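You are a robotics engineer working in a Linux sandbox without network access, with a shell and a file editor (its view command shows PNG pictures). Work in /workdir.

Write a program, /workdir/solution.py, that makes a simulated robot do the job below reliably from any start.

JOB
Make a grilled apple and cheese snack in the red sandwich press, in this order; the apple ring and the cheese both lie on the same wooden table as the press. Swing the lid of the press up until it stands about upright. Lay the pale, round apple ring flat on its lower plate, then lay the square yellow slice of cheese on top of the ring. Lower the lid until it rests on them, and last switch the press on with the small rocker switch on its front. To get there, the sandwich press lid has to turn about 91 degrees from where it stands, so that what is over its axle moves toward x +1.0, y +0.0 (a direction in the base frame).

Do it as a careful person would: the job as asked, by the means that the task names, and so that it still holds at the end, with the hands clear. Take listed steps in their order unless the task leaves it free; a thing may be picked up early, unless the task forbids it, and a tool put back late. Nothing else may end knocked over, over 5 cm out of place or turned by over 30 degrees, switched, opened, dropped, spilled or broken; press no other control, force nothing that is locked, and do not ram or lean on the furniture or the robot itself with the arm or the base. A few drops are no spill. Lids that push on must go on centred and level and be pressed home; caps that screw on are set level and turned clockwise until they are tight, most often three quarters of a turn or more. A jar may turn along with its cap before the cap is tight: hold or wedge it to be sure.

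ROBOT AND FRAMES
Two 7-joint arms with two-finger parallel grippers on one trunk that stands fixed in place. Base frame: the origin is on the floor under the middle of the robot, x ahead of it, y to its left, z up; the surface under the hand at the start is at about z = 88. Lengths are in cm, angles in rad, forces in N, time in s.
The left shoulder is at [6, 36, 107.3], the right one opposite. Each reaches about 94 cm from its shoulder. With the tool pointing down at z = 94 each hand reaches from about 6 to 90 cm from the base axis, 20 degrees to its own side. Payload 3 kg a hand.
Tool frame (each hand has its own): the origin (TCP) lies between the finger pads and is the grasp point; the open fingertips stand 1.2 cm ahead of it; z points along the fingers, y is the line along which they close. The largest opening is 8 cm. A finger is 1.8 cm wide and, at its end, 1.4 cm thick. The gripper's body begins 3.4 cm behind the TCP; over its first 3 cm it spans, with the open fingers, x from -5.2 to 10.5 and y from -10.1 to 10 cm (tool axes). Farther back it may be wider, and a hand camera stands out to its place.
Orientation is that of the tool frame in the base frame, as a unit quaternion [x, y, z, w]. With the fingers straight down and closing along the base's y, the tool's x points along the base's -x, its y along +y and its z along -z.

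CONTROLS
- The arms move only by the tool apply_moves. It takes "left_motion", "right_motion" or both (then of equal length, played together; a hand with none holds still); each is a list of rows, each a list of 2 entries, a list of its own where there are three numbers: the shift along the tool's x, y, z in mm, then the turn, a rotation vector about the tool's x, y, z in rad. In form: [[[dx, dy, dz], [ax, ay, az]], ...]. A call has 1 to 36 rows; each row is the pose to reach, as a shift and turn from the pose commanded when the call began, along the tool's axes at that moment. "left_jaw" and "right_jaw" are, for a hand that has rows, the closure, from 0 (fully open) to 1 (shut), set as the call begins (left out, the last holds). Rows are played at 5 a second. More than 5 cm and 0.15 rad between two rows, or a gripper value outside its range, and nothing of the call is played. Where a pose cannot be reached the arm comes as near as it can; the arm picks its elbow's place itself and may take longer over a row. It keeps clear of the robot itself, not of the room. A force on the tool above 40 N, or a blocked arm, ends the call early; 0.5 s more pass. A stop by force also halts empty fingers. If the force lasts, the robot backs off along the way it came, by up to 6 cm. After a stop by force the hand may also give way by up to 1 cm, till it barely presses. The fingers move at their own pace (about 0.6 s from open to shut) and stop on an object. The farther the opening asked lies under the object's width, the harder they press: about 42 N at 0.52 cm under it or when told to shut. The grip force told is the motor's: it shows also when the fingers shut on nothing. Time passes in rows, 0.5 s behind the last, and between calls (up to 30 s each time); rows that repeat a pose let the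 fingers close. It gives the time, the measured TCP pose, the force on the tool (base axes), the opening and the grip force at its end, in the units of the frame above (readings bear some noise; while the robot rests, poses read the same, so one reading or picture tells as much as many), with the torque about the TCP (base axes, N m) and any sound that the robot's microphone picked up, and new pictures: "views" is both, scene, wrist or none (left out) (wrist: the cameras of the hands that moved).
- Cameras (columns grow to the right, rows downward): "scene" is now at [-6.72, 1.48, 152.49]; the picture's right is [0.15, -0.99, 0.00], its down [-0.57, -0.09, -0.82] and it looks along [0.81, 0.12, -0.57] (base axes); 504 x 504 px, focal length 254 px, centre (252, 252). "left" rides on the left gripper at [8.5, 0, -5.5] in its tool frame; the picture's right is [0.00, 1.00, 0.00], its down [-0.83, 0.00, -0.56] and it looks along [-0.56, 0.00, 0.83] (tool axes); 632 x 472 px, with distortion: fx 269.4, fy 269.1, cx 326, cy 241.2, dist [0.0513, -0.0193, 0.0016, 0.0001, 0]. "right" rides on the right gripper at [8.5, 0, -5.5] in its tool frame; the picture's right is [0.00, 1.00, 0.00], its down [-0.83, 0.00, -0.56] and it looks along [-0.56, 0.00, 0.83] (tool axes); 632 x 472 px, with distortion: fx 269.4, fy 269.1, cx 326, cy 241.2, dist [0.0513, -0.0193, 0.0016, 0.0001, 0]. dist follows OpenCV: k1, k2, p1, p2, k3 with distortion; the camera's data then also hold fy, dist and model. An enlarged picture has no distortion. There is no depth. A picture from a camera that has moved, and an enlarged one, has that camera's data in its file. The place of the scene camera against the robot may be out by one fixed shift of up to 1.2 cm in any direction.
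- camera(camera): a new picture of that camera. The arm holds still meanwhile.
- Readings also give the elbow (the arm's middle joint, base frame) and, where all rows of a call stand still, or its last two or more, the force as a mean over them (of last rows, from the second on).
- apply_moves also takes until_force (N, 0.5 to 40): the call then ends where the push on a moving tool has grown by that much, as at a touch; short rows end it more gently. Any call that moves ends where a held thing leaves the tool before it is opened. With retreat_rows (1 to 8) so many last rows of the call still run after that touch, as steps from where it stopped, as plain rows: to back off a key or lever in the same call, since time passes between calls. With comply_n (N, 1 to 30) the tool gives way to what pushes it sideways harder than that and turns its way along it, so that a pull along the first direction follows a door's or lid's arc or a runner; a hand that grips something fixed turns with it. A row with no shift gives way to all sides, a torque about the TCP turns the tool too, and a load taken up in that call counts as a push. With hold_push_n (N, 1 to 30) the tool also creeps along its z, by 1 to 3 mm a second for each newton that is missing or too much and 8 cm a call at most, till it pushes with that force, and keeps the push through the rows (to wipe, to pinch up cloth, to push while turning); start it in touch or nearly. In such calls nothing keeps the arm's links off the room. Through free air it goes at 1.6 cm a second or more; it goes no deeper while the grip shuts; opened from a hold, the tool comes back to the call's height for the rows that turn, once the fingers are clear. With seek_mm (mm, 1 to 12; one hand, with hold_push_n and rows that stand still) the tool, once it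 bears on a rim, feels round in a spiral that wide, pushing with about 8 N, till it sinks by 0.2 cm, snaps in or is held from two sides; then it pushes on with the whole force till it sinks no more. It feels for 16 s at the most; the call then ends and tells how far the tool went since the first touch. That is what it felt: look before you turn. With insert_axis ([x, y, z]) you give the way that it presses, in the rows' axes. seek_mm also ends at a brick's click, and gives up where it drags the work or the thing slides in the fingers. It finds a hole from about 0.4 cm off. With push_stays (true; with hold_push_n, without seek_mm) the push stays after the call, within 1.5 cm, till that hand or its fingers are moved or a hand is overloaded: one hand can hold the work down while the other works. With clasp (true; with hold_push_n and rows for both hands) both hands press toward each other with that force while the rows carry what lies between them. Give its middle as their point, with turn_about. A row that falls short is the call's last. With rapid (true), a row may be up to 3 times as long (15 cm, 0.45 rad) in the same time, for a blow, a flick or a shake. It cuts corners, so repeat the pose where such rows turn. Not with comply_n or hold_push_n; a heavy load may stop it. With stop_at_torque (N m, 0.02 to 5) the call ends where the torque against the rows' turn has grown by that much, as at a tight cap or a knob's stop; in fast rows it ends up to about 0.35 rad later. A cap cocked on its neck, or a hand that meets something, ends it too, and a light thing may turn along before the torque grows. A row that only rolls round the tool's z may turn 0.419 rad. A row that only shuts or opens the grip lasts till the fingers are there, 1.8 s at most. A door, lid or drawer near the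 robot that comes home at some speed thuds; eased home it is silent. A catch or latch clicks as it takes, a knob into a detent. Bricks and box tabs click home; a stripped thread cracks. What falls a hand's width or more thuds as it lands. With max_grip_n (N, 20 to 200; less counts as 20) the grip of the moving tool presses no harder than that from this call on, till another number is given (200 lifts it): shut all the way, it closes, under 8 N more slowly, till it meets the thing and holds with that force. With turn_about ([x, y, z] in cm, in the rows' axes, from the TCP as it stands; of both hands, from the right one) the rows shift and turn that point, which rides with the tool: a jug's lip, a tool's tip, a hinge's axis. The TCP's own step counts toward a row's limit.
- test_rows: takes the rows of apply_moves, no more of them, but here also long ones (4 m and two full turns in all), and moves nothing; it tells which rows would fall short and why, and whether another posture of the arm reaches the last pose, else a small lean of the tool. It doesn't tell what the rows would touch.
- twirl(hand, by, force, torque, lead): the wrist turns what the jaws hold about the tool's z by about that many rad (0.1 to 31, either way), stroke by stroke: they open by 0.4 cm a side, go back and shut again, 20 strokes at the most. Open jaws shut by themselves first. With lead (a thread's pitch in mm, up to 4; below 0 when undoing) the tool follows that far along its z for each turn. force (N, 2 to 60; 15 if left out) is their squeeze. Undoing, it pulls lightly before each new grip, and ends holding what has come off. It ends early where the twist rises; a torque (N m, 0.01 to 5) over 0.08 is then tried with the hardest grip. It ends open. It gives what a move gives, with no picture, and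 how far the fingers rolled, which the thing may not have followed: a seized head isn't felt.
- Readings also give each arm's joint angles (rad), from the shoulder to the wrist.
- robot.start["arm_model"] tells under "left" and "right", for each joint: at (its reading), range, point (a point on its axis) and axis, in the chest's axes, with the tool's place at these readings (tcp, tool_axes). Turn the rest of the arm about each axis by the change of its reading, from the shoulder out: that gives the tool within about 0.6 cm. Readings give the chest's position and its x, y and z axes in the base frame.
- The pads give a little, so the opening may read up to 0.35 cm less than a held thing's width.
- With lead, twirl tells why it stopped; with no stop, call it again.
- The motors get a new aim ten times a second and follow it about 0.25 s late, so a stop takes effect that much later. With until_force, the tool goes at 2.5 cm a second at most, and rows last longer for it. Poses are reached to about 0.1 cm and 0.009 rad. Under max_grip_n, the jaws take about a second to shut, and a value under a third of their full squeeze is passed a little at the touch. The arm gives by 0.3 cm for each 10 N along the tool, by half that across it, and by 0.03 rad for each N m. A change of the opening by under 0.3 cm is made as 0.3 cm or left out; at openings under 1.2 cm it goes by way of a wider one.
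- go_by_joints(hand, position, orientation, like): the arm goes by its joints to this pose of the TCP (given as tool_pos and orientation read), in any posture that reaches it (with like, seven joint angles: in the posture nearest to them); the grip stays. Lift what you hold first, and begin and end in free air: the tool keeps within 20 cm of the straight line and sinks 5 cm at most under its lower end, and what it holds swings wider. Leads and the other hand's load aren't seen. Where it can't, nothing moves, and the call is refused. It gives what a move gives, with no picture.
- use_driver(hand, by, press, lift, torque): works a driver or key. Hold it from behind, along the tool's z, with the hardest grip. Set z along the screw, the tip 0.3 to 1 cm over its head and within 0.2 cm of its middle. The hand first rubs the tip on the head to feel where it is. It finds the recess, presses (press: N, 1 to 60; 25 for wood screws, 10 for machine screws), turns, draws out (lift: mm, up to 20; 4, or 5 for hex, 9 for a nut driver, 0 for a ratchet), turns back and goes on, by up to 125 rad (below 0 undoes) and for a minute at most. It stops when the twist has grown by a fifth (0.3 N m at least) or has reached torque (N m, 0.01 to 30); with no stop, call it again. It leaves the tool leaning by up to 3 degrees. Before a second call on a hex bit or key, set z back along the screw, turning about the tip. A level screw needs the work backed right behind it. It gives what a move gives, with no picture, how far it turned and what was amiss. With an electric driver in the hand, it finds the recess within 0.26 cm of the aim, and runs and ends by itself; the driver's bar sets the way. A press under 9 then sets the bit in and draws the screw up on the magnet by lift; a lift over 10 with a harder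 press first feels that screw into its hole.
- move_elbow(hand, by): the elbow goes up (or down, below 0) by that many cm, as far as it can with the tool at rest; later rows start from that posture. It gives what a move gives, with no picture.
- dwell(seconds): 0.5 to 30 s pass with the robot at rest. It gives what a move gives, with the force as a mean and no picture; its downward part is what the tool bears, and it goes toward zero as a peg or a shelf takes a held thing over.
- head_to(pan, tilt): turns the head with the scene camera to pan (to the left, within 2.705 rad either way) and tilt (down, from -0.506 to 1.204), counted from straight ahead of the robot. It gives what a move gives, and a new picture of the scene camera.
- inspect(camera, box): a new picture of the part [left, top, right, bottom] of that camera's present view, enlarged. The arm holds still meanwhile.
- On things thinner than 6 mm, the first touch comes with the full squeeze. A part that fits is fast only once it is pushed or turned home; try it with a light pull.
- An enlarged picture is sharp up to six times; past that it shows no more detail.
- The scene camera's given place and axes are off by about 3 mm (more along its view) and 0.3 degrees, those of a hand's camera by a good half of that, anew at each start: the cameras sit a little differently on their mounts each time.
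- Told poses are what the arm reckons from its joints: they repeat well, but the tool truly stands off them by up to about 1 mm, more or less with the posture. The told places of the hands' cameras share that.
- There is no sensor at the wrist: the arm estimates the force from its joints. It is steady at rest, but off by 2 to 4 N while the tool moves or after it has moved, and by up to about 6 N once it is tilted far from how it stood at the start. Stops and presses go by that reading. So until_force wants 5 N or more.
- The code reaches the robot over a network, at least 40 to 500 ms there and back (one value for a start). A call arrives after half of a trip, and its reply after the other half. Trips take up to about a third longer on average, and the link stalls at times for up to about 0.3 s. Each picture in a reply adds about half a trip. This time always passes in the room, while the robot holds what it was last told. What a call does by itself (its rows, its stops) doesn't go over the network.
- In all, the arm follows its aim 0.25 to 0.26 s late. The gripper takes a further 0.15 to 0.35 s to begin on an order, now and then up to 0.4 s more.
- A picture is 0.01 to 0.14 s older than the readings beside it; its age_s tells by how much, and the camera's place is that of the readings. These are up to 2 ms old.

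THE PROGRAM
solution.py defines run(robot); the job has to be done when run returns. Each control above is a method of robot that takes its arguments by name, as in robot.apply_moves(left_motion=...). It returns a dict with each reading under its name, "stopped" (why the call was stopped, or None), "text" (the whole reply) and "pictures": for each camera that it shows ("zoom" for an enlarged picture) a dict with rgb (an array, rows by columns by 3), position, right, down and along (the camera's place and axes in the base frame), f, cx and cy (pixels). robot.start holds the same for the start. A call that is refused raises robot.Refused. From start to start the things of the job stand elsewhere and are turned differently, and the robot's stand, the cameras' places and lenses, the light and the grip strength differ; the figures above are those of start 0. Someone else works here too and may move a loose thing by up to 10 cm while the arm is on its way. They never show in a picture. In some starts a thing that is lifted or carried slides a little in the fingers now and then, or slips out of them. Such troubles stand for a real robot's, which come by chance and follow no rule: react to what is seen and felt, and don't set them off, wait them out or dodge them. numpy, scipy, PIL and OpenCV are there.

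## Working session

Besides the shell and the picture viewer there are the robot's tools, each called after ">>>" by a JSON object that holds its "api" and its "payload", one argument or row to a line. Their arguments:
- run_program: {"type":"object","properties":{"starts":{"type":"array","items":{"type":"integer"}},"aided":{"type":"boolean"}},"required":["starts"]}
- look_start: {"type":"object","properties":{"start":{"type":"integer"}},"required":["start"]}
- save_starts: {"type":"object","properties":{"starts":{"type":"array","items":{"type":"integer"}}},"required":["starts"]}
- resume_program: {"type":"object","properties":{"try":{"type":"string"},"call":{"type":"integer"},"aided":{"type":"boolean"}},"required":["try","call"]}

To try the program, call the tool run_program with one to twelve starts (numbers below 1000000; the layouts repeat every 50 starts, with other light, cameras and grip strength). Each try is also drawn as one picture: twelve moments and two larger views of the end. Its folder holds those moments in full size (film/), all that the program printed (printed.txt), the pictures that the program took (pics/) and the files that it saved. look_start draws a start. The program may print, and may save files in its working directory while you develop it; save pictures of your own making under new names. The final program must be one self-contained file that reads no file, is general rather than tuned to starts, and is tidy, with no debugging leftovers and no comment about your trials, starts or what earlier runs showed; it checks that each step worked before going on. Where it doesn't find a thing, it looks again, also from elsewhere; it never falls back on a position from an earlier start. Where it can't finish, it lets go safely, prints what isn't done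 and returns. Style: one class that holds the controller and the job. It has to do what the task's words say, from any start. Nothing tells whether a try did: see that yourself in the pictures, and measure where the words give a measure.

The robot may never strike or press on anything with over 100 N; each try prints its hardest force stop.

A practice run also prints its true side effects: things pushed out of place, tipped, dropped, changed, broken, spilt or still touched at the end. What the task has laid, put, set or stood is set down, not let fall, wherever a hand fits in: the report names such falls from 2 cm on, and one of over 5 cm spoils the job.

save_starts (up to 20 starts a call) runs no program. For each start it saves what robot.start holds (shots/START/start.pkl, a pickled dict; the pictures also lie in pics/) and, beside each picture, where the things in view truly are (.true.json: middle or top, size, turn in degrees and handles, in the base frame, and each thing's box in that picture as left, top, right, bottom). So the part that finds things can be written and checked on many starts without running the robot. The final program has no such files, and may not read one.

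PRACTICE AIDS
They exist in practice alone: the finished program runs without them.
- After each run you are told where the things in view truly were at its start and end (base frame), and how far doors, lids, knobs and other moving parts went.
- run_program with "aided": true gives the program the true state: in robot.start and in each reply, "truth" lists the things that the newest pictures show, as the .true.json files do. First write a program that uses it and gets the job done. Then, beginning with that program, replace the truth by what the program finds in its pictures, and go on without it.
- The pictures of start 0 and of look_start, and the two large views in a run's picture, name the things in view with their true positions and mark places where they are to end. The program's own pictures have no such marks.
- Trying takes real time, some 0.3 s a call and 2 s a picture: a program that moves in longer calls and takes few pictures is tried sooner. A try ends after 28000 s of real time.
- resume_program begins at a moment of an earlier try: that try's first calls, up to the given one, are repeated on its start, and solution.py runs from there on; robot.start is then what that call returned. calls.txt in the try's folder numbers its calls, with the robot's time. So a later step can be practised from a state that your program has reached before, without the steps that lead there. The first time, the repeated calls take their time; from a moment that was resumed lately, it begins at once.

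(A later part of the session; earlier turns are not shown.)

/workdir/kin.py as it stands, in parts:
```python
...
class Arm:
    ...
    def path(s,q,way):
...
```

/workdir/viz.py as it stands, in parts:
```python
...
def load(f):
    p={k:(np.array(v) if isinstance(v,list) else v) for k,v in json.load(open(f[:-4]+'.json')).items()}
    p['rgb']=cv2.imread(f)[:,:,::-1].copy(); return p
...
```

>>> {"api": "run_program", "payload": {
  "starts": [47,48,49,537,502,511,523,530,516,544,508,527]
}}

```text
start 47: the program ran to its end; ended at 227 s after 103 calls; force stops 0; side effects: none; picture: runs/039_start47/film.png
truly, at the start (base frame, cm): sandwich press lid middle [70.3, -5.0, 97.3], turned to -0.0 degrees (shut 0.0, open 100.0); apple ring middle [37.1, -16.7, 88.3], turned -131.0 degrees; raclette cheese middle [50.9, -3.7, 88.4], turned -11.0 degrees; sandwich press switch middle [58.9, -16.0, 90.8], turned to -7.0 degrees (shut -7.0, open 7.0)
truly, at the end (base frame, cm): sandwich press lid middle [70.5, -5.0, 98.1], turned to 3.3 degrees (shut 0.0, open 100.0); sandwich press switch middle [58.9, -16.0, 90.7], turned to 7.0 degrees (shut -7.0, open 7.0); white egg middle [37.0, -28.0, 94.2], turned -91.0 degrees; white egg middle [44.0, -28.0, 94.2], turned -91.0 degrees; chilled dough ball middle [40.1, 36.9, 89.6], turned -91.0 degrees; egg cup middle [37.0, -28.0, 90.2], turned -90.0 degrees; chilled dough ball middle [40.1, 42.7, 89.6], turned -91.0 degrees; chilled dough ball middle [45.6, 36.9, 89.6], turned -91.0 degrees; egg cup middle [44.0, -28.0, 90.2], turned -90.0 degrees; baking bowl middle [45.0, -47.0, 91.0], turned 144.0 degrees; chilled dough ball middle [45.6, 42.7, 89.6], turned -91.0 degrees; chilled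 dough ball middle [40.1, 48.5, 89.6], turned -91.0 degrees; dough tray middle [43.0, 43.0, 89.0], turned -90.0 degrees; chilled dough ball middle [45.6, 48.5, 89.6], turned -91.0 degrees; nut mill crank middle [66.6, -47.0, 102.5], turned to 0.0 degrees (shut 0.0, open 360.0)
truly, parts that move: sandwich press lid turns from 0 (shut) to 100 (open) degrees: -0 at the start, -0 to 100 on the way, 3.3 at the end; sandwich press switch turns from -7 (shut) to 7 (open) degrees: -7 at the start, -7 to 7 on the way, 7 at the end; nut mill crank turns from 0 (shut) to 360 (open) degrees: 0 at the start, 0 to 0 on the way, 0 at the end; top tin drawer slides from 0 (shut) to 410 (open) mm: 0 at the start, 0 to 0 on the way, 0 at the end; wafer iron dial turns from 0 (shut) to 60 (open) degrees: 0 at the start, 0 to 0 on the way, 0 at the end; middle tin drawer slides from 0 (shut) to 410 (open) mm: 0 at the start, 0 to 0 on the way, 0 at the end
The snack is in the press and the press is on.

start 48: the program ran to its end; ended at 234 s after 104 calls; force stops 0; side effects: none; picture: runs/039_start48/film.png
truly, at the start (base frame, cm): sandwich press lid middle [65.3, -5.0, 97.3], turned to -0.0 degrees (shut 0.0, open 100.0); apple ring middle [48.9, -31.9, 88.3], turned 91.0 degrees; raclette cheese middle [38.8, -2.1, 88.4], turned -144.0 degrees; sandwich press switch middle [53.9, -16.0, 90.8], turned to -7.0 degrees (shut -7.0, open 7.0)
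truly, at the end (base frame, cm): sandwich press lid middle [65.4, -5.0, 98.0], turned to 3.1 degrees (shut 0.0, open 100.0); sandwich press switch middle [53.9, -16.0, 90.7], turned to 7.0 degrees (shut -7.0, open 7.0); white egg middle [32.0, -28.0, 94.2], turned -91.0 degrees; white egg middle [39.0, -28.0, 94.2], turned -91.0 degrees; chilled dough ball middle [35.1, 36.9, 89.6], turned -91.0 degrees; nut mill crank middle [61.6, -47.0, 102.5], turned to 0.0 degrees (shut 0.0, open 360.0); chilled dough ball middle [35.1, 42.7, 89.6], turned -91.0 degrees; chilled dough ball middle [40.6, 36.9, 89.6], turned -91.0 degrees; egg cup middle [32.0, -28.0, 90.2], turned -90.0 degrees; baking bowl middle [40.0, -47.0, 91.0], turned 144.0 degrees; egg cup middle [39.0, -28.0, 90.2], turned -90.0 degrees; chilled dough ball middle [40.6, 42.7, 89.6], turned -91.0 degrees; chilled dough ball middle [35.1, 48.5, 89.6], turned -91.0 degrees; dough tray middle [38.0, 43.0, 89.0], turned -90.0 degrees; chilled dough ball middle [40.6, 48.5, 89.6], turned -91.0 degrees; wafer iron dial middle [54.8, 34.5, 92.2], turned to 0.0 degrees (shut 0.0, open 60.0)
truly, parts that move: sandwich press lid turns from 0 (shut) to 100 (open) degrees: -0 at the start, -0 to 100 on the way, 3.1 at the end; sandwich press switch turns from -7 (shut) to 7 (open) degrees: -7 at the start, -7 to 7 on the way, 7 at the end; wafer iron dial turns from 0 (shut) to 60 (open) degrees: 0 at the start, 0 to 0 on the way, 0 at the end; nut mill crank turns from 0 (shut) to 360 (open) degrees: 0 at the start, 0 to 0 on the way, 0 at the end; top tin drawer slides from 0 (shut) to 410 (open) mm: 0 at the start, 0 to 0 on the way, 0 at the end; middle tin drawer slides from 0 (shut) to 410 (open) mm: 0 at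 the start, 0 to 0 on the way, 0 at the end
The snack is in the press and the press is on.

start 49: the program ran to its end; ended at 225 s after 100 calls; force stops 0; side effects: none; picture: runs/039_start49/film.png
truly, at the start (base frame, cm): sandwich press lid middle [70.3, -5.0, 97.3], turned to -0.0 degrees (shut 0.0, open 100.0); apple ring middle [42.5, -17.2, 88.3], turned -174.0 degrees; raclette cheese middle [52.0, -7.3, 88.4], turned -118.0 degrees; sandwich press switch middle [58.9, -16.0, 90.8], turned to -7.0 degrees (shut -7.0, open 7.0)
truly, at the end (base frame, cm): sandwich press lid middle [70.3, -5.1, 98.0], turned to 3.1 degrees (shut 0.0, open 100.0); sandwich press switch middle [58.7, -16.0, 90.7], turned to 7.0 degrees (shut -7.0, open 7.0); white egg middle [37.0, -28.0, 94.2], turned -91.0 degrees; white egg middle [44.0, -28.0, 94.2], turned -91.0 degrees; chilled dough ball middle [40.1, 36.9, 89.6], turned -91.0 degrees; egg cup middle [37.0, -28.0, 90.2], turned -90.0 degrees; chilled dough ball middle [40.1, 42.7, 89.6], turned -91.0 degrees; chilled dough ball middle [45.6, 36.9, 89.6], turned -91.0 degrees; egg cup middle [44.0, -28.0, 90.2], turned -90.0 degrees; baking bowl middle [45.0, -47.0, 91.0], turned 144.0 degrees; chilled dough ball middle [45.6, 42.7, 89.6], turned -91.0 degrees; chilled dough ball middle [40.1, 48.5, 89.6], turned -91.0 degrees; dough tray middle [43.0, 43.0, 89.0], turned -90.0 degrees; chilled dough ball middle [45.6, 48.5, 89.6], turned -91.0 degrees; nut mill crank middle [66.6, -47.0, 102.5], turned to 0.0 degrees (shut 0.0, open 360.0)
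truly, parts that move: sandwich press lid turns from 0 (shut) to 100 (open) degrees: -0 at the start, -0 to 100 on the way, 3.1 at the end; sandwich press switch turns from -7 (shut) to 7 (open) degrees: -7 at the start, -7 to 7 on the way, 7 at the end; nut mill crank turns from 0 (shut) to 360 (open) degrees: 0 at the start, 0 to 0 on the way, 0 at the end; top tin drawer slides from 0 (shut) to 410 (open) mm: 0 at the start, 0 to 0 on the way, 0 at the end; middle tin drawer slides from 0 (shut) to 410 (open) mm: 0 at the start, 0 to 0 on the way, 0 at the end; wafer iron dial turns from 0 (shut) to 60 (open) degrees: 0 at the start, 0 to 0 on the way, 0 at the end
The snack is in the press and the press is on.

start 537: the program ran to its end; ended at 218 s after 98 calls; force stops 0; side effects: none; picture: runs/039_start537/film.png
truly, at the start (base frame, cm): sandwich press lid middle [70.3, 5.0, 97.3], turned to -0.0 degrees (shut 0.0, open 100.0); apple ring middle [49.1, 7.7, 88.3], turned -24.0 degrees; raclette cheese middle [34.4, 5.2, 88.4], turned 162.0 degrees; sandwich press switch middle [58.9, -6.0, 90.8], turned to -7.0 degrees (shut -7.0, open 7.0)
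truly, at the end (base frame, cm): sandwich press lid middle [70.4, 5.0, 98.1], turned to 3.2 degrees (shut 0.0, open 100.0); sandwich press switch middle [58.9, -6.0, 90.7], turned to 7.0 degrees (shut -7.0, open 7.0); white egg middle [37.0, -18.0, 94.2], turned -91.0 degrees; baking bowl middle [45.0, -37.0, 91.0], turned 144.0 degrees; white egg middle [44.0, -18.0, 94.2], turned -91.0 degrees; chilled dough ball middle [40.1, 46.9, 89.6], turned -91.0 degrees; nut mill crank middle [66.6, -37.0, 102.5], turned to 0.0 degrees (shut 0.0, open 360.0); chilled dough ball middle [45.6, 46.9, 89.6], turned -91.0 degrees; wafer plate middle [42.0, 23.0, 89.2], turned -90.0 degrees; chilled dough ball middle [40.1, 52.7, 89.6], turned -91.0 degrees; egg cup middle [37.0, -18.0, 90.2], turned -90.0 degrees
truly, parts that move: sandwich press lid turns from 0 (shut) to 100 (open) degrees: -0 at the start, -0 to 100 on the way, 3.2 at the end; sandwich press switch turns from -7 (shut) to 7 (open) degrees: -7 at the start, -7 to 7 on the way, 7 at the end; nut mill crank turns from 0 (shut) to 360 (open) degrees: 0 at the start, 0 to 0 on the way, 0 at the end; wafer iron dial turns from 0 (shut) to 60 (open) degrees: 0 at the start, 0 to 0 on the way, 0 at the end; top tin drawer slides from 0 (shut) to 410 (open) mm: 0 at the start, 0 to 0 on the way, 0 at the end; wafer iron lid turns from 0 (shut) to 100 (open) degrees: -0 at the start, -0 to -0 on the way, -0 at the end; middle tin drawer slides from 0 (shut) to 410 (open) mm: 0 at the start, 0 to 0 on the way, 0 at the end
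The snack is in the press and the press is on.

start 502: the program ran to its end; ended at 223 s after 103 calls; force stops 0; side effects: none; picture: runs/039_start502/film.png
truly, at the start (base frame, cm): sandwich press lid middle [70.3, -5.0, 97.3], turned to -0.0 degrees (shut 0.0, open 100.0); apple ring middle [53.1, -14.7, 88.3], turned -164.0 degrees; raclette cheese middle [37.0, -4.4, 88.4], turned -18.0 degrees; sandwich press switch middle [58.9, -16.0, 90.8], turned to -7.0 degrees (shut -7.0, open 7.0)
truly, at the end (base frame, cm): sandwich press lid middle [70.4, -5.0, 98.0], turned to 3.1 degrees (shut 0.0, open 100.0); sandwich press switch middle [58.9, -16.0, 90.7], turned to 7.0 degrees (shut -7.0, open 7.0); white egg middle [37.0, -28.0, 94.2], turned -91.0 degrees; white egg middle [44.0, -28.0, 94.2], turned -91.0 degrees; chilled dough ball middle [40.1, 36.9, 89.6], turned -91.0 degrees; egg cup middle [37.0, -28.0, 90.2], turned -90.0 degrees; chilled dough ball middle [40.1, 42.7, 89.6], turned -91.0 degrees; chilled dough ball middle [45.6, 36.9, 89.6], turned -91.0 degrees; egg cup middle [44.0, -28.0, 90.2], turned -90.0 degrees; baking bowl middle [45.0, -47.0, 91.0], turned 144.0 degrees; chilled dough ball middle [45.6, 42.7, 89.6], turned -91.0 degrees; chilled dough ball middle [40.1, 48.5, 89.6], turned -91.0 degrees; dough tray middle [43.0, 43.0, 89.0], turned -90.0 degrees; chilled dough ball middle [45.6, 48.5, 89.6], turned -91.0 degrees; nut mill crank middle [66.6, -47.0, 102.5], turned to 0.0 degrees (shut 0.0, open 360.0)
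truly, parts that move: sandwich press lid turns from 0 (shut) to 100 (open) degrees: -0 at the start, -0 to 100 on the way, 3.1 at the end; sandwich press switch turns from -7 (shut) to 7 (open) degrees: -7 at the start, -7 to 7 on the way, 7 at the end; nut mill crank turns from 0 (shut) to 360 (open) degrees: 0 at the start, 0 to 0 on the way, 0 at the end; top tin drawer slides from 0 (shut) to 410 (open) mm: 0 at the start, 0 to 0 on the way, 0 at the end; middle tin drawer slides from 0 (shut) to 410 (open) mm: 0 at the start, 0 to 0 on the way, 0 at the end
The snack is in the press and the press is on.

start 511: the program ran to its end; ended at 228 s after 107 calls; force stops 0; side effects: none; picture: runs/039_start511/film.png
truly, at the start (base frame, cm): sandwich press lid middle [65.3, 0.0, 97.3], turned to -0.0 degrees (shut 0.0, open 100.0); apple ring middle [31.3, -7.3, 88.3], turned 79.0 degrees; raclette cheese middle [48.3, -6.2, 88.4], turned -126.0 degrees; sandwich press switch middle [53.9, -11.0, 90.8], turned to -7.0 degrees (shut -7.0, open 7.0)
truly, at the end (base frame, cm): sandwich press lid middle [65.4, 0.0, 98.1], turned to 3.2 degrees (shut 0.0, open 100.0); sandwich press switch middle [53.9, -11.0, 90.7], turned to 7.0 degrees (shut -7.0, open 7.0); white egg middle [32.0, -23.0, 94.2], turned -91.0 degrees; white egg middle [39.0, -23.0, 94.2], turned -91.0 degrees; nut mill crank middle [61.6, -42.0, 102.5], turned to 0.0 degrees (shut 0.0, open 360.0); baking bowl middle [40.0, -42.0, 91.0], turned 144.0 degrees; chilled dough ball middle [35.1, 41.9, 89.6], turned -91.0 degrees; chilled dough ball middle [40.6, 41.9, 89.6], turned -91.0 degrees; chilled dough ball middle [35.1, 47.7, 89.6], turned -91.0 degrees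; egg cup middle [32.0, -23.0, 90.2], turned -90.0 degrees; chilled dough ball middle [40.6, 47.7, 89.6], turned -91.0 degrees; egg cup middle [39.0, -23.0, 90.2], turned -90.0 degrees; wafer iron dial middle [54.8, 39.5, 92.2], turned to 0.0 degrees (shut 0.0, open 60.0); dough tray middle [38.0, 48.0, 89.0], turned -90.0 degrees; chilled dough ball middle [35.1, 53.5, 89.6], turned -91.0 degrees; chilled dough ball middle [40.6, 53.5, 89.6], turned -91.0 degrees
truly, parts that move: sandwich press lid turns from 0 (shut) to 100 (open) degrees: -0 at the start, -0 to 100 on the way, 3.2 at the end; sandwich press switch turns from -7 (shut) to 7 (open) degrees: -7 at the start, -7 to 7 on the way, 7 at the end; wafer iron dial turns from 0 (shut) to 60 (open) degrees: 0 at the start, 0 to 0 on the way, 0 at the end; nut mill crank turns from 0 (shut) to 360 (open) degrees: 0 at the start, 0 to 0 on the way, 0 at the end; top tin drawer slides from 0 (shut) to 410 (open) mm: 0 at the start, 0 to 0 on the way, 0 at the end; middle tin drawer slides from 0 (shut) to 410 (open) mm: 0 at the start, 0 to 0 on the way, 0 at the end
The snack is in the press and the press is on.

start 523: the program ran to its end; ended at 213 s after 100 calls; force stops 0; side effects: none; picture: runs/039_start523/film.png
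truly, at the start (base frame, cm): sandwich press lid middle [65.3, -5.0, 97.3], turned to -0.0 degrees (shut 0.0, open 100.0); apple ring middle [32.2, -8.6, 88.3], turned -139.0 degrees; raclette cheese middle [47.9, -1.4, 88.4], turned 14.0 degrees; sandwich press switch middle [53.9, -16.0, 90.8], turned to -7.0 degrees (shut -7.0, open 7.0)
truly, at the end (base frame, cm): sandwich press lid middle [65.4, -5.0, 98.1], turned to 3.1 degrees (shut 0.0, open 100.0); sandwich press switch middle [53.9, -16.0, 90.7], turned to 7.0 degrees (shut -7.0, open 7.0); white egg middle [32.0, -28.0, 94.2], turned -91.0 degrees; white egg middle [39.0, -28.0, 94.2], turned -91.0 degrees; chilled dough ball middle [35.1, 36.9, 89.6], turned -91.0 degrees; nut mill crank middle [61.6, -47.0, 102.5], turned to 0.0 degrees (shut 0.0, open 360.0); chilled dough ball middle [40.6, 36.9, 89.6], turned -91.0 degrees; chilled dough ball middle [35.1, 42.7, 89.6], turned -91.0 degrees; chilled dough ball middle [40.6, 42.7, 89.6], turned -91.0 degrees; egg cup middle [32.0, -28.0, 90.2], turned -90.0 degrees; baking bowl middle [40.0, -47.0, 91.0], turned 144.0 degrees; egg cup middle [39.0, -28.0, 90.2], turned -90.0 degrees; chilled dough ball middle [35.1, 48.5, 89.6], turned -91.0 degrees; dough tray middle [38.0, 43.0, 89.0], turned -90.0 degrees; chilled dough ball middle [40.6, 48.5, 89.6], turned -91.0 degrees; wafer iron dial middle [54.8, 34.5, 92.2], turned to 0.0 degrees (shut 0.0, open 60.0)
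truly, parts that move: sandwich press lid turns from 0 (shut) to 100 (open) degrees: -0 at the start, -0 to 100 on the way, 3.1 at the end; sandwich press switch turns from -7 (shut) to 7 (open) degrees: -7 at the start, -7 to 7 on the way, 7 at the end; wafer iron dial turns from 0 (shut) to 60 (open) degrees: 0 at the start, 0 to 0 on the way, 0 at the end; nut mill crank turns from 0 (shut) to 360 (open) degrees: 0 at the start, 0 to 0 on the way, 0 at the end; top tin drawer slides from 0 (shut) to 410 (open) mm: 0 at the start, 0 to 0 on the way, 0 at the end; middle tin drawer slides from 0 (shut) to 410 (open) mm: 0 at the start, 0 to 0 on the way, 0 at the end
The snack is in the press and the press is on.

start 530: the program ran to its end; ended at 267 s after 105 calls; force stops 0; side effects: none; picture: runs/039_start530/film.png
truly, at the start (base frame, cm): sandwich press lid middle [60.3, 5.0, 97.3], turned to -0.0 degrees (shut 0.0, open 100.0); apple ring middle [38.1, -5.8, 88.3], turned -29.0 degrees; raclette cheese middle [32.2, 4.8, 88.4], turned -147.0 degrees; sandwich press switch middle [48.9, -6.0, 90.8], turned to -7.0 degrees (shut -7.0, open 7.0)
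truly, at the end (base frame, cm): sandwich press lid middle [60.4, 5.0, 98.1], turned to 3.1 degrees (shut 0.0, open 100.0); sandwich press switch middle [48.9, -6.0, 90.7], turned to 7.0 degrees (shut -7.0, open 7.0); nut mill crank middle [56.6, -37.0, 102.5], turned to 0.0 degrees (shut 0.0, open 360.0); baking bowl middle [35.0, -37.0, 91.0], turned 144.0 degrees; white egg middle [34.0, -18.0, 94.2], turned -91.0 degrees; white egg middle [27.0, -18.0, 94.2], turned -91.0 degrees; wafer iron dial middle [49.8, 44.5, 92.2], turned to 0.0 degrees (shut 0.0, open 60.0); chilled dough ball middle [35.6, 46.9, 89.6], turned -91.0 degrees; chilled dough ball middle [30.1, 46.9, 89.6], turned -91.0 degrees; wafer plate middle [32.0, 23.0, 89.2], turned -90.0 degrees; chilled dough ball middle [35.6, 52.7, 89.6], turned -91.0 degrees; chilled dough ball middle [30.1, 52.7, 89.6], turned -91.0 degrees; wafer iron lid middle [62.1, 49.0, 98.5], turned to -0.0 degrees (shut 0.0, open 100.0); egg cup middle [34.0, -18.0, 90.2], turned -90.0 degrees; dough tray middle [33.0, 53.0, 89.0], turned -90.0 degrees; egg cup middle [27.0, -18.0, 90.2], turned -90.0 degrees
truly, parts that move: sandwich press lid turns from 0 (shut) to 100 (open) degrees: -0 at the start, -0 to 100 on the way, 3.1 at the end; sandwich press switch turns from -7 (shut) to 7 (open) degrees: -7 at the start, -7 to 7 on the way, 7 at the end; wafer iron dial turns from 0 (shut) to 60 (open) degrees: 0 at the start, 0 to 0 on the way, 0 at the end; wafer iron lid turns from 0 (shut) to 100 (open) degrees: -0 at the start, -0 to -0 on the way, -0 at the end; nut mill crank turns from 0 (shut) to 360 (open) degrees: 0 at the start, 0 to 0 on the way, 0 at the end; top tin drawer slides from 0 (shut) to 410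 (open) mm: 0 at the start, 0 to 0 on the way, 0 at the end; middle tin drawer slides from 0 (shut) to 410 (open) mm: 0 at the start, 0 to 0 on the way, 0 at the end
The snack is in the press and the press is on.

start 516: the program ran to its end; ended at 249 s after 103 calls; force stops 0; side effects: none; picture: runs/039_start516/film.png
truly, at the start (base frame, cm): sandwich press lid middle [65.3, 0.0, 97.3], turned to -0.0 degrees (shut 0.0, open 100.0); apple ring middle [42.4, -8.7, 88.3], turned 72.0 degrees; raclette cheese middle [44.4, 1.8, 88.4], turned 103.0 degrees; sandwich press switch middle [53.9, -11.0, 90.8], turned to -7.0 degrees (shut -7.0, open 7.0)
truly, at the end (base frame, cm): sandwich press lid middle [64.3, 0.5, 98.1], turned to 3.2 degrees (shut 0.0, open 100.0); sandwich press switch middle [53.3, -11.1, 90.7], turned to 7.0 degrees (shut -7.0, open 7.0); white egg middle [32.0, -23.0, 94.2], turned -91.0 degrees; white egg middle [39.0, -23.0, 94.2], turned -91.0 degrees; nut mill crank middle [61.6, -42.0, 102.5], turned to 0.0 degrees (shut 0.0, open 360.0); baking bowl middle [40.0, -42.0, 91.0], turned 144.0 degrees; chilled dough ball middle [35.1, 41.9, 89.6], turned -91.0 degrees; chilled dough ball middle [40.6, 41.9, 89.6], turned -91.0 degrees; chilled dough ball middle [35.1, 47.7, 89.6], turned -91.0 degrees; egg cup middle [32.0, -23.0, 90.2], turned -90.0 degrees; chilled dough ball middle [40.6, 47.7, 89.6], turned -91.0 degrees; egg cup middle [39.0, -23.0, 90.2], turned -90.0 degrees; wafer iron dial middle [54.8, 39.5, 92.2], turned to 0.0 degrees (shut 0.0, open 60.0); dough tray middle [38.0, 48.0, 89.0], turned -90.0 degrees; chilled dough ball middle [35.1, 53.5, 89.6], turned -91.0 degrees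; chilled dough ball middle [40.6, 53.5, 89.6], turned -91.0 degrees
truly, parts that move: sandwich press lid turns from 0 (shut) to 100 (open) degrees: -0 at the start, -0 to 100 on the way, 3.2 at the end; sandwich press switch turns from -7 (shut) to 7 (open) degrees: -7 at the start, -7 to 7 on the way, 7 at the end; wafer iron dial turns from 0 (shut) to 60 (open) degrees: 0 at the start, 0 to 0 on the way, 0 at the end; nut mill crank turns from 0 (shut) to 360 (open) degrees: 0 at the start, 0 to 0 on the way, 0 at the end; top tin drawer slides from 0 (shut) to 410 (open) mm: 0 at the start, 0 to 0 on the way, 0 at the end; middle tin drawer slides from 0 (shut) to 410 (open) mm: 0 at the start, 0 to 0 on the way, 0 at the end
The snack is in the press and the press is on.

start 544: the program ran to its end; ended at 240 s after 105 calls; force stops 0; side effects: none; picture: runs/039_start544/film.png
truly, at the start (base frame, cm): sandwich press lid middle [60.3, 5.0, 97.3], turned to -0.0 degrees (shut 0.0, open 100.0); apple ring middle [39.2, -6.5, 88.3], turned -117.0 degrees; raclette cheese middle [25.7, 5.4, 88.4], turned -138.0 degrees; sandwich press switch middle [48.9, -6.0, 90.8], turned to -7.0 degrees (shut -7.0, open 7.0); nut mill crank middle [56.6, -37.0, 102.5], turned to 0.0 degrees (shut 0.0, open 360.0)
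truly, at the end (base frame, cm): sandwich press lid middle [60.5, 5.0, 98.1], turned to 3.2 degrees (shut 0.0, open 100.0); sandwich press switch middle [48.9, -6.0, 90.7], turned to 7.0 degrees (shut -7.0, open 7.0); nut mill crank middle [56.6, -37.0, 102.5], turned to 0.0 degrees (shut 0.0, open 360.0); baking bowl middle [35.0, -37.0, 91.0], turned 144.0 degrees; white egg middle [34.0, -18.0, 94.2], turned -91.0 degrees; white egg middle [27.0, -18.0, 94.2], turned -91.0 degrees; wafer iron dial middle [49.8, 44.5, 92.2], turned to 0.0 degrees (shut 0.0, open 60.0); chilled dough ball middle [35.6, 46.9, 89.6], turned -91.0 degrees; chilled dough ball middle [30.1, 46.9, 89.6], turned -91.0 degrees; wafer plate middle [32.0, 23.0, 89.2], turned -90.0 degrees; chilled dough ball middle [35.6, 52.7, 89.6], turned -91.0 degrees; chilled dough ball middle [30.1, 52.7, 89.6], turned -91.0 degrees; wafer iron lid middle [62.1, 49.0, 98.5], turned to -0.0 degrees (shut 0.0, open 100.0); egg cup middle [34.0, -18.0, 90.2], turned -90.0 degrees; egg cup middle [27.0, -18.0, 90.2], turned -90.0 degrees; dough tray middle [33.0, 53.0, 89.0], turned -90.0 degrees
truly, parts that move: sandwich press lid turns from 0 (shut) to 100 (open) degrees: -0 at the start, -0 to 100 on the way, 3.2 at the end; sandwich press switch turns from -7 (shut) to 7 (open) degrees: -7 at the start, -7 to 7 on the way, 7 at the end; nut mill crank turns from 0 (shut) to 360 (open) degrees: 0 at the start, 0 to 0 on the way, 0 at the end; wafer iron dial turns from 0 (shut) to 60 (open) degrees: 0 at the start, 0 to 0 on the way, 0 at the end; wafer iron lid turns from 0 (shut) to 100 (open) degrees: -0 at the start, -0 to -0 on the way, -0 at the end; top tin drawer slides from 0 (shut) to 410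 (open) mm: 0 at the start, 0 to 0 on the way, 0 at the end; middle tin drawer slides from 0 (shut) to 410 (open) mm: 0 at the start, 0 to 0 on the way, 0 at the end
The snack is in the press and the press is on.

start 508: the program ran to its end; ended at 213 s after 98 calls; force stops 0; side effects: none; picture: runs/039_start508/film.png
truly, at the start (base frame, cm): sandwich press lid middle [65.3, 10.0, 97.3], turned to -0.0 degrees (shut 0.0, open 100.0); apple ring middle [47.6, -14.4, 88.3], turned -141.0 degrees; raclette cheese middle [33.1, 11.7, 88.4], turned -89.0 degrees; sandwich press switch middle [53.9, -1.0, 90.8], turned to -7.0 degrees (shut -7.0, open 7.0)
truly, at the end (base frame, cm): sandwich press lid middle [65.4, 10.0, 98.1], turned to 3.2 degrees (shut 0.0, open 100.0); sandwich press switch middle [53.9, -1.0, 90.7], turned to 7.0 degrees (shut -7.0, open 7.0); nut mill crank middle [61.6, -32.0, 102.5], turned to 0.0 degrees (shut 0.0, open 360.0); baking bowl middle [40.0, -32.0, 91.0], turned 144.0 degrees; wafer plate middle [37.0, 28.0, 89.2], turned -90.0 degrees; white egg middle [32.0, -13.0, 94.2], turned -91.0 degrees; white egg middle [39.0, -13.0, 94.2], turned -91.0 degrees; chilled dough ball middle [35.1, 51.9, 89.6], turned -91.0 degrees; chilled dough ball middle [40.6, 51.9, 89.6], turned -91.0 degrees
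truly, parts that move: sandwich press lid turns from 0 (shut) to 100 (open) degrees: -0 at the start, -0 to 100 on the way, 3.2 at the end; sandwich press switch turns from -7 (shut) to 7 (open) degrees: -7 at the start, -7 to 7 on the way, 7 at the end; nut mill crank turns from 0 (shut) to 360 (open) degrees: 0 at the start, 0 to 0 on the way, 0 at the end; wafer iron dial turns from 0 (shut) to 60 (open) degrees: 0 at the start, 0 to 0 on the way, 0 at the end; top tin drawer slides from 0 (shut) to 410 (open) mm: 0 at the start, 0 to 0 on the way, 0 at the end; middle tin drawer slides from 0 (shut) to 410 (open) mm: 0 at the start, 0 to 0 on the way, 0 at the end
The snack is in the press and the press is on.

start 527: the program ran to its end; ended at 222 s after 99 calls; force stops 0; side effects: none; picture: runs/039_start527/film.png
truly, at the start (base frame, cm): sandwich press lid middle [65.3, 5.0, 97.3], turned to -0.0 degrees (shut 0.0, open 100.0); apple ring middle [48.8, -3.9, 88.3], turned 73.0 degrees; raclette cheese middle [39.9, 7.4, 88.4], turned -122.0 degrees; sandwich press switch middle [53.9, -6.0, 90.8], turned to -7.0 degrees (shut -7.0, open 7.0); nut mill crank middle [61.6, -37.0, 102.5], turned to 0.0 degrees (shut 0.0, open 360.0); white egg middle [39.0, -18.0, 94.2], turned -91.0 degrees
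truly, at the end (base frame, cm): sandwich press lid middle [65.4, 5.0, 98.0], turned to 3.0 degrees (shut 0.0, open 100.0); sandwich press switch middle [53.9, -6.0, 90.7], turned to 7.0 degrees (shut -7.0, open 7.0); nut mill crank middle [61.6, -37.0, 102.5], turned to 0.0 degrees (shut 0.0, open 360.0); baking bowl middle [40.0, -37.0, 91.0], turned 144.0 degrees; white egg middle [32.0, -18.0, 94.2], turned -91.0 degrees; white egg middle [39.0, -18.0, 94.2], turned -91.0 degrees; chilled dough ball middle [35.1, 46.9, 89.6], turned -91.0 degrees; chilled dough ball middle [40.6, 46.9, 89.6], turned -91.0 degrees; wafer plate middle [37.0, 23.0, 89.2], turned -90.0 degrees; chilled dough ball middle [35.1, 52.7, 89.6], turned -91.0 degrees; wafer iron dial middle [54.8, 44.5, 92.2], turned to 0.0 degrees (shut 0.0, open 60.0); chilled dough ball middle [40.6, 52.7, 89.6], turned -91.0 degrees; egg cup middle [32.0, -18.0, 90.2], turned -90.0 degrees; egg cup middle [39.0, -18.0, 90.2], turned -90.0 degrees
truly, parts that move: sandwich press lid turns from 0 (shut) to 100 (open) degrees: -0 at the start, -0 to 100 on the way, 3 at the end; sandwich press switch turns from -7 (shut) to 7 (open) degrees: -7 at the start, -7 to 7 on the way, 7 at the end; nut mill crank turns from 0 (shut) to 360 (open) degrees: 0 at the start, 0 to 0 on the way, 0 at the end; wafer iron dial turns from 0 (shut) to 60 (open) degrees: 0 at the start, 0 to 0 on the way, 0 at the end; top tin drawer slides from 0 (shut) to 410 (open) mm: 0 at the start, 0 to 0 on the way, 0 at the end; middle tin drawer slides from 0 (shut) to 410 (open) mm: 0 at the start, 0 to 0 on the way, 0 at the end
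The snack is in the press and the press is on.
```

```bash
cd /workdir && ls runs/039_start47 runs/039_start47/pics runs/039_start47/film && sed -n 1,120p runs/039_start47/calls.txt | cut -c1-110 | grep -n camera
```

```text
runs/039_start47:
calls.txt
film
film.png
pics
printed.txt
solution.py

runs/039_start47/film:
00_0s.png
01_10s.png
02_35s.png
03_47s.png
04_65s.png
05_88s.png
06_109s.png
07_129s.png
08_147s.png
09_171s.png
10_204s.png
11_227s.png

runs/039_start47/pics:
000_left.json
000_left.png
000_right.json
000_right.png
000_scene.json
000_scene.png
001_left.json
001_left.png
002_right.json
002_right.png
003_scene.json
003_scene.png
009_left.json
009_left.png
010_right.json
010_right.png
011_scene.json
011_scene.png
015_right.json
015_right.png
028_left.json
028_left.png
029_right.json
029_right.png
030_scene.json
030_scene.png
031_left.json
031_left.png
032_right.json
032_right.png
033_scene.json
033_scene.png
037_right.json
037_right.png
041_right.json
041_right.png
052_right.json
052_right.png
056_left.json
056_left.png
057_right.json
057_right.png
058_scene.json
058_scene.png
062_right.json
062_right.png
066_right.json
066_right.png
077_right.json
077_right.png
081_left.json
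081_left.png
082_right.json
082_right.png
083_scene.json
083_scene.png
086_right.json
086_right.png
101_left.json
101_left.png
102_right.json
102_right.png
103_scene.json
103_scene.png
109_left.json
109_left.png
124_left.json
124_left.png
1:1 0.1 s camera
2:2 0.2 s camera
3:3 0.3 s camera
8:8 9.7 s camera
9:9 9.8 s camera
10:10 10.0 s camera
13:13 17.4 s camera
23:23 45.7 s camera
24:24 45.8 s camera
25:25 45.9 s camera
26:26 46.7 s camera
27:27 46.8 s camera
28:28 47.0 s camera
31:31 57.2 s camera
34:34 62.8 s camera
42:42 82.8 s camera
45:45 89.4 s camera
46:46 89.6 s camera
47:47 89.7 s camera
50:50 100.2 s camera
53:53 105.8 s camera
61:61 124.2 s camera
64:64 130.0 s camera
65:65 130.1 s camera
66:66 130.2 s camera
69:69 136.9 s camera
80:80 170.6 s camera
81:81 170.8 s camera
82:82 170.9 s camera
87:87 188.5 s camera
99:99 215.4 s camera
```

View /workdir/runs/039_start47/film.png

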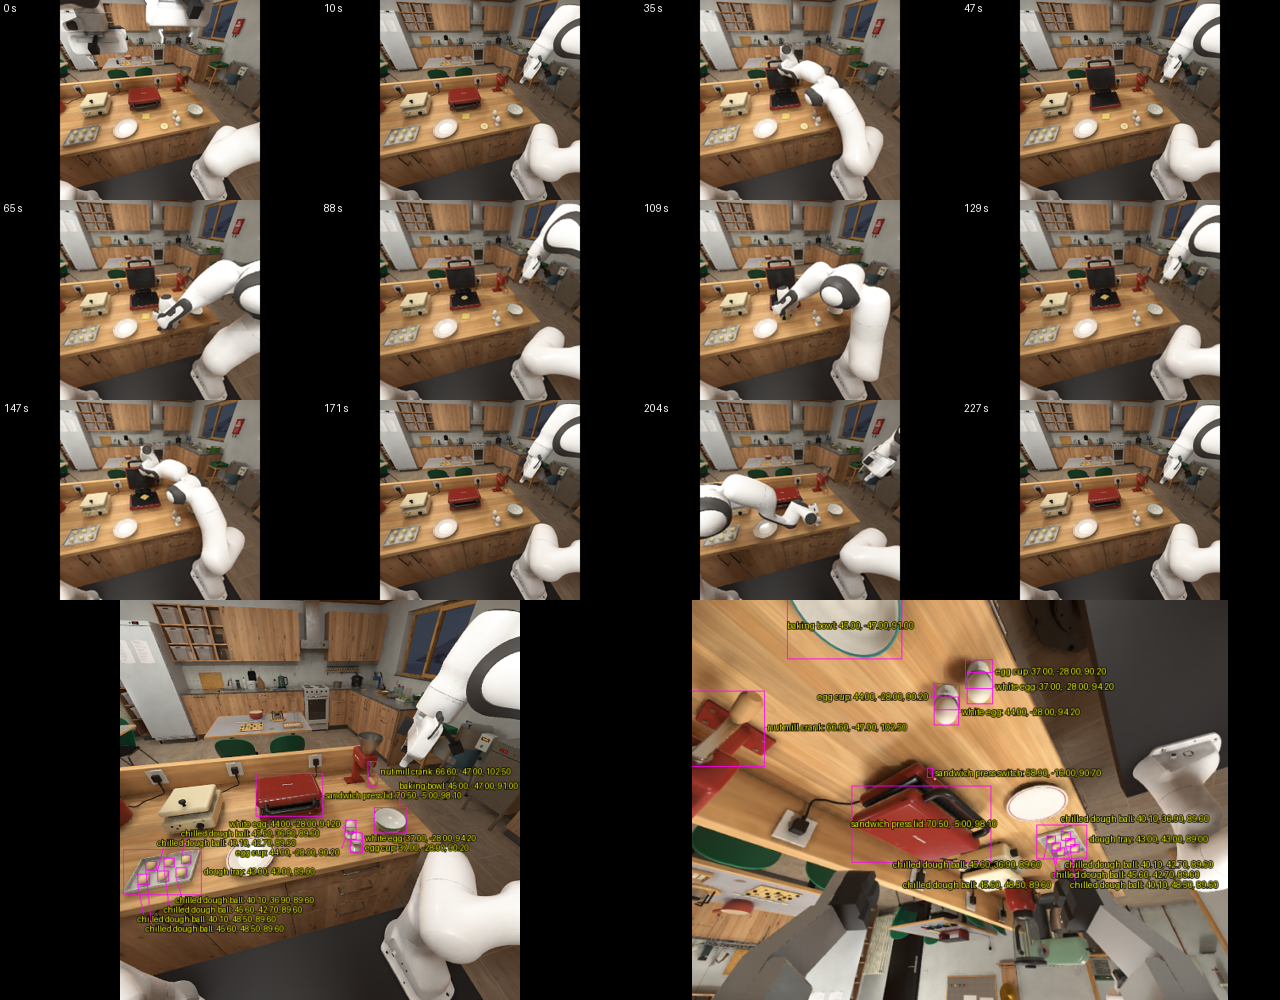

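```bash
cd /workdir && cat > stackmont.py <<'EOF'
import sys, glob, json, os, re
import numpy as np, cv2
out, dirs = sys.argv[1], sys.argv[2:]
tiles = []
for d in dirs:
    names = sorted(os.path.basename(p)[:-4] for p in glob.glob(d + '/pics/*.png'))
    names = [n for n in names if not n.startswith('000')]
    picks = []
    for i, n in enumerate(names):
        if n.endswith('scene') and i >= 3 and not names[i-3].endswith('scene'):
            j = json.load(open(f'{d}/pics/{names[i-3]}.json'))
            if j['along'][2] < -0.7 and j['position'][2] < 113 and i >= 5 and not names[i-4].endswith('scene'):
                picks.append(names[i-3])
    print(d, picks)
    row = []
    for n in picks[-2:]:
        im = cv2.imread(f'{d}/pics/{n}.png')[110:330, 216:436].copy()
        cv2.putText(im, d.split('start')[-1] + ' ' + n, (3, 14), 0, 0.45, (255, 255, 255), 1)
        row.append(im)
    while len(row) < 2: row.append(np.zeros((220, 220, 3), np.uint8))
    tiles.append(np.hstack(row))
while len(tiles) % 3: tiles.append(np.zeros_like(tiles[0]))
cv2.imwrite(out, np.vstack([np.hstack(tiles[i:i+3]) for i in range(0, len(tiles), 3)]))
EOF
python stackmont.py v/s39.png runs/039_*
```

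```text
runs/039_start47 ['052_right', '077_right']
runs/039_start48 ['052_right', '078_right']
runs/039_start49 ['053_right', '078_right']
runs/039_start502 ['052_right', '077_right']
runs/039_start508 ['055_left', '083_left']
runs/039_start511 ['052_right', '079_left']
runs/039_start516 ['055_right', '080_left']
runs/039_start523 ['052_right', '077_right']
runs/039_start527 ['052_left', '077_left']
runs/039_start530 ['058_left', '085_left']
runs/039_start537 ['052_left', '077_left']
runs/039_start544 ['056_left', '085_left']
```

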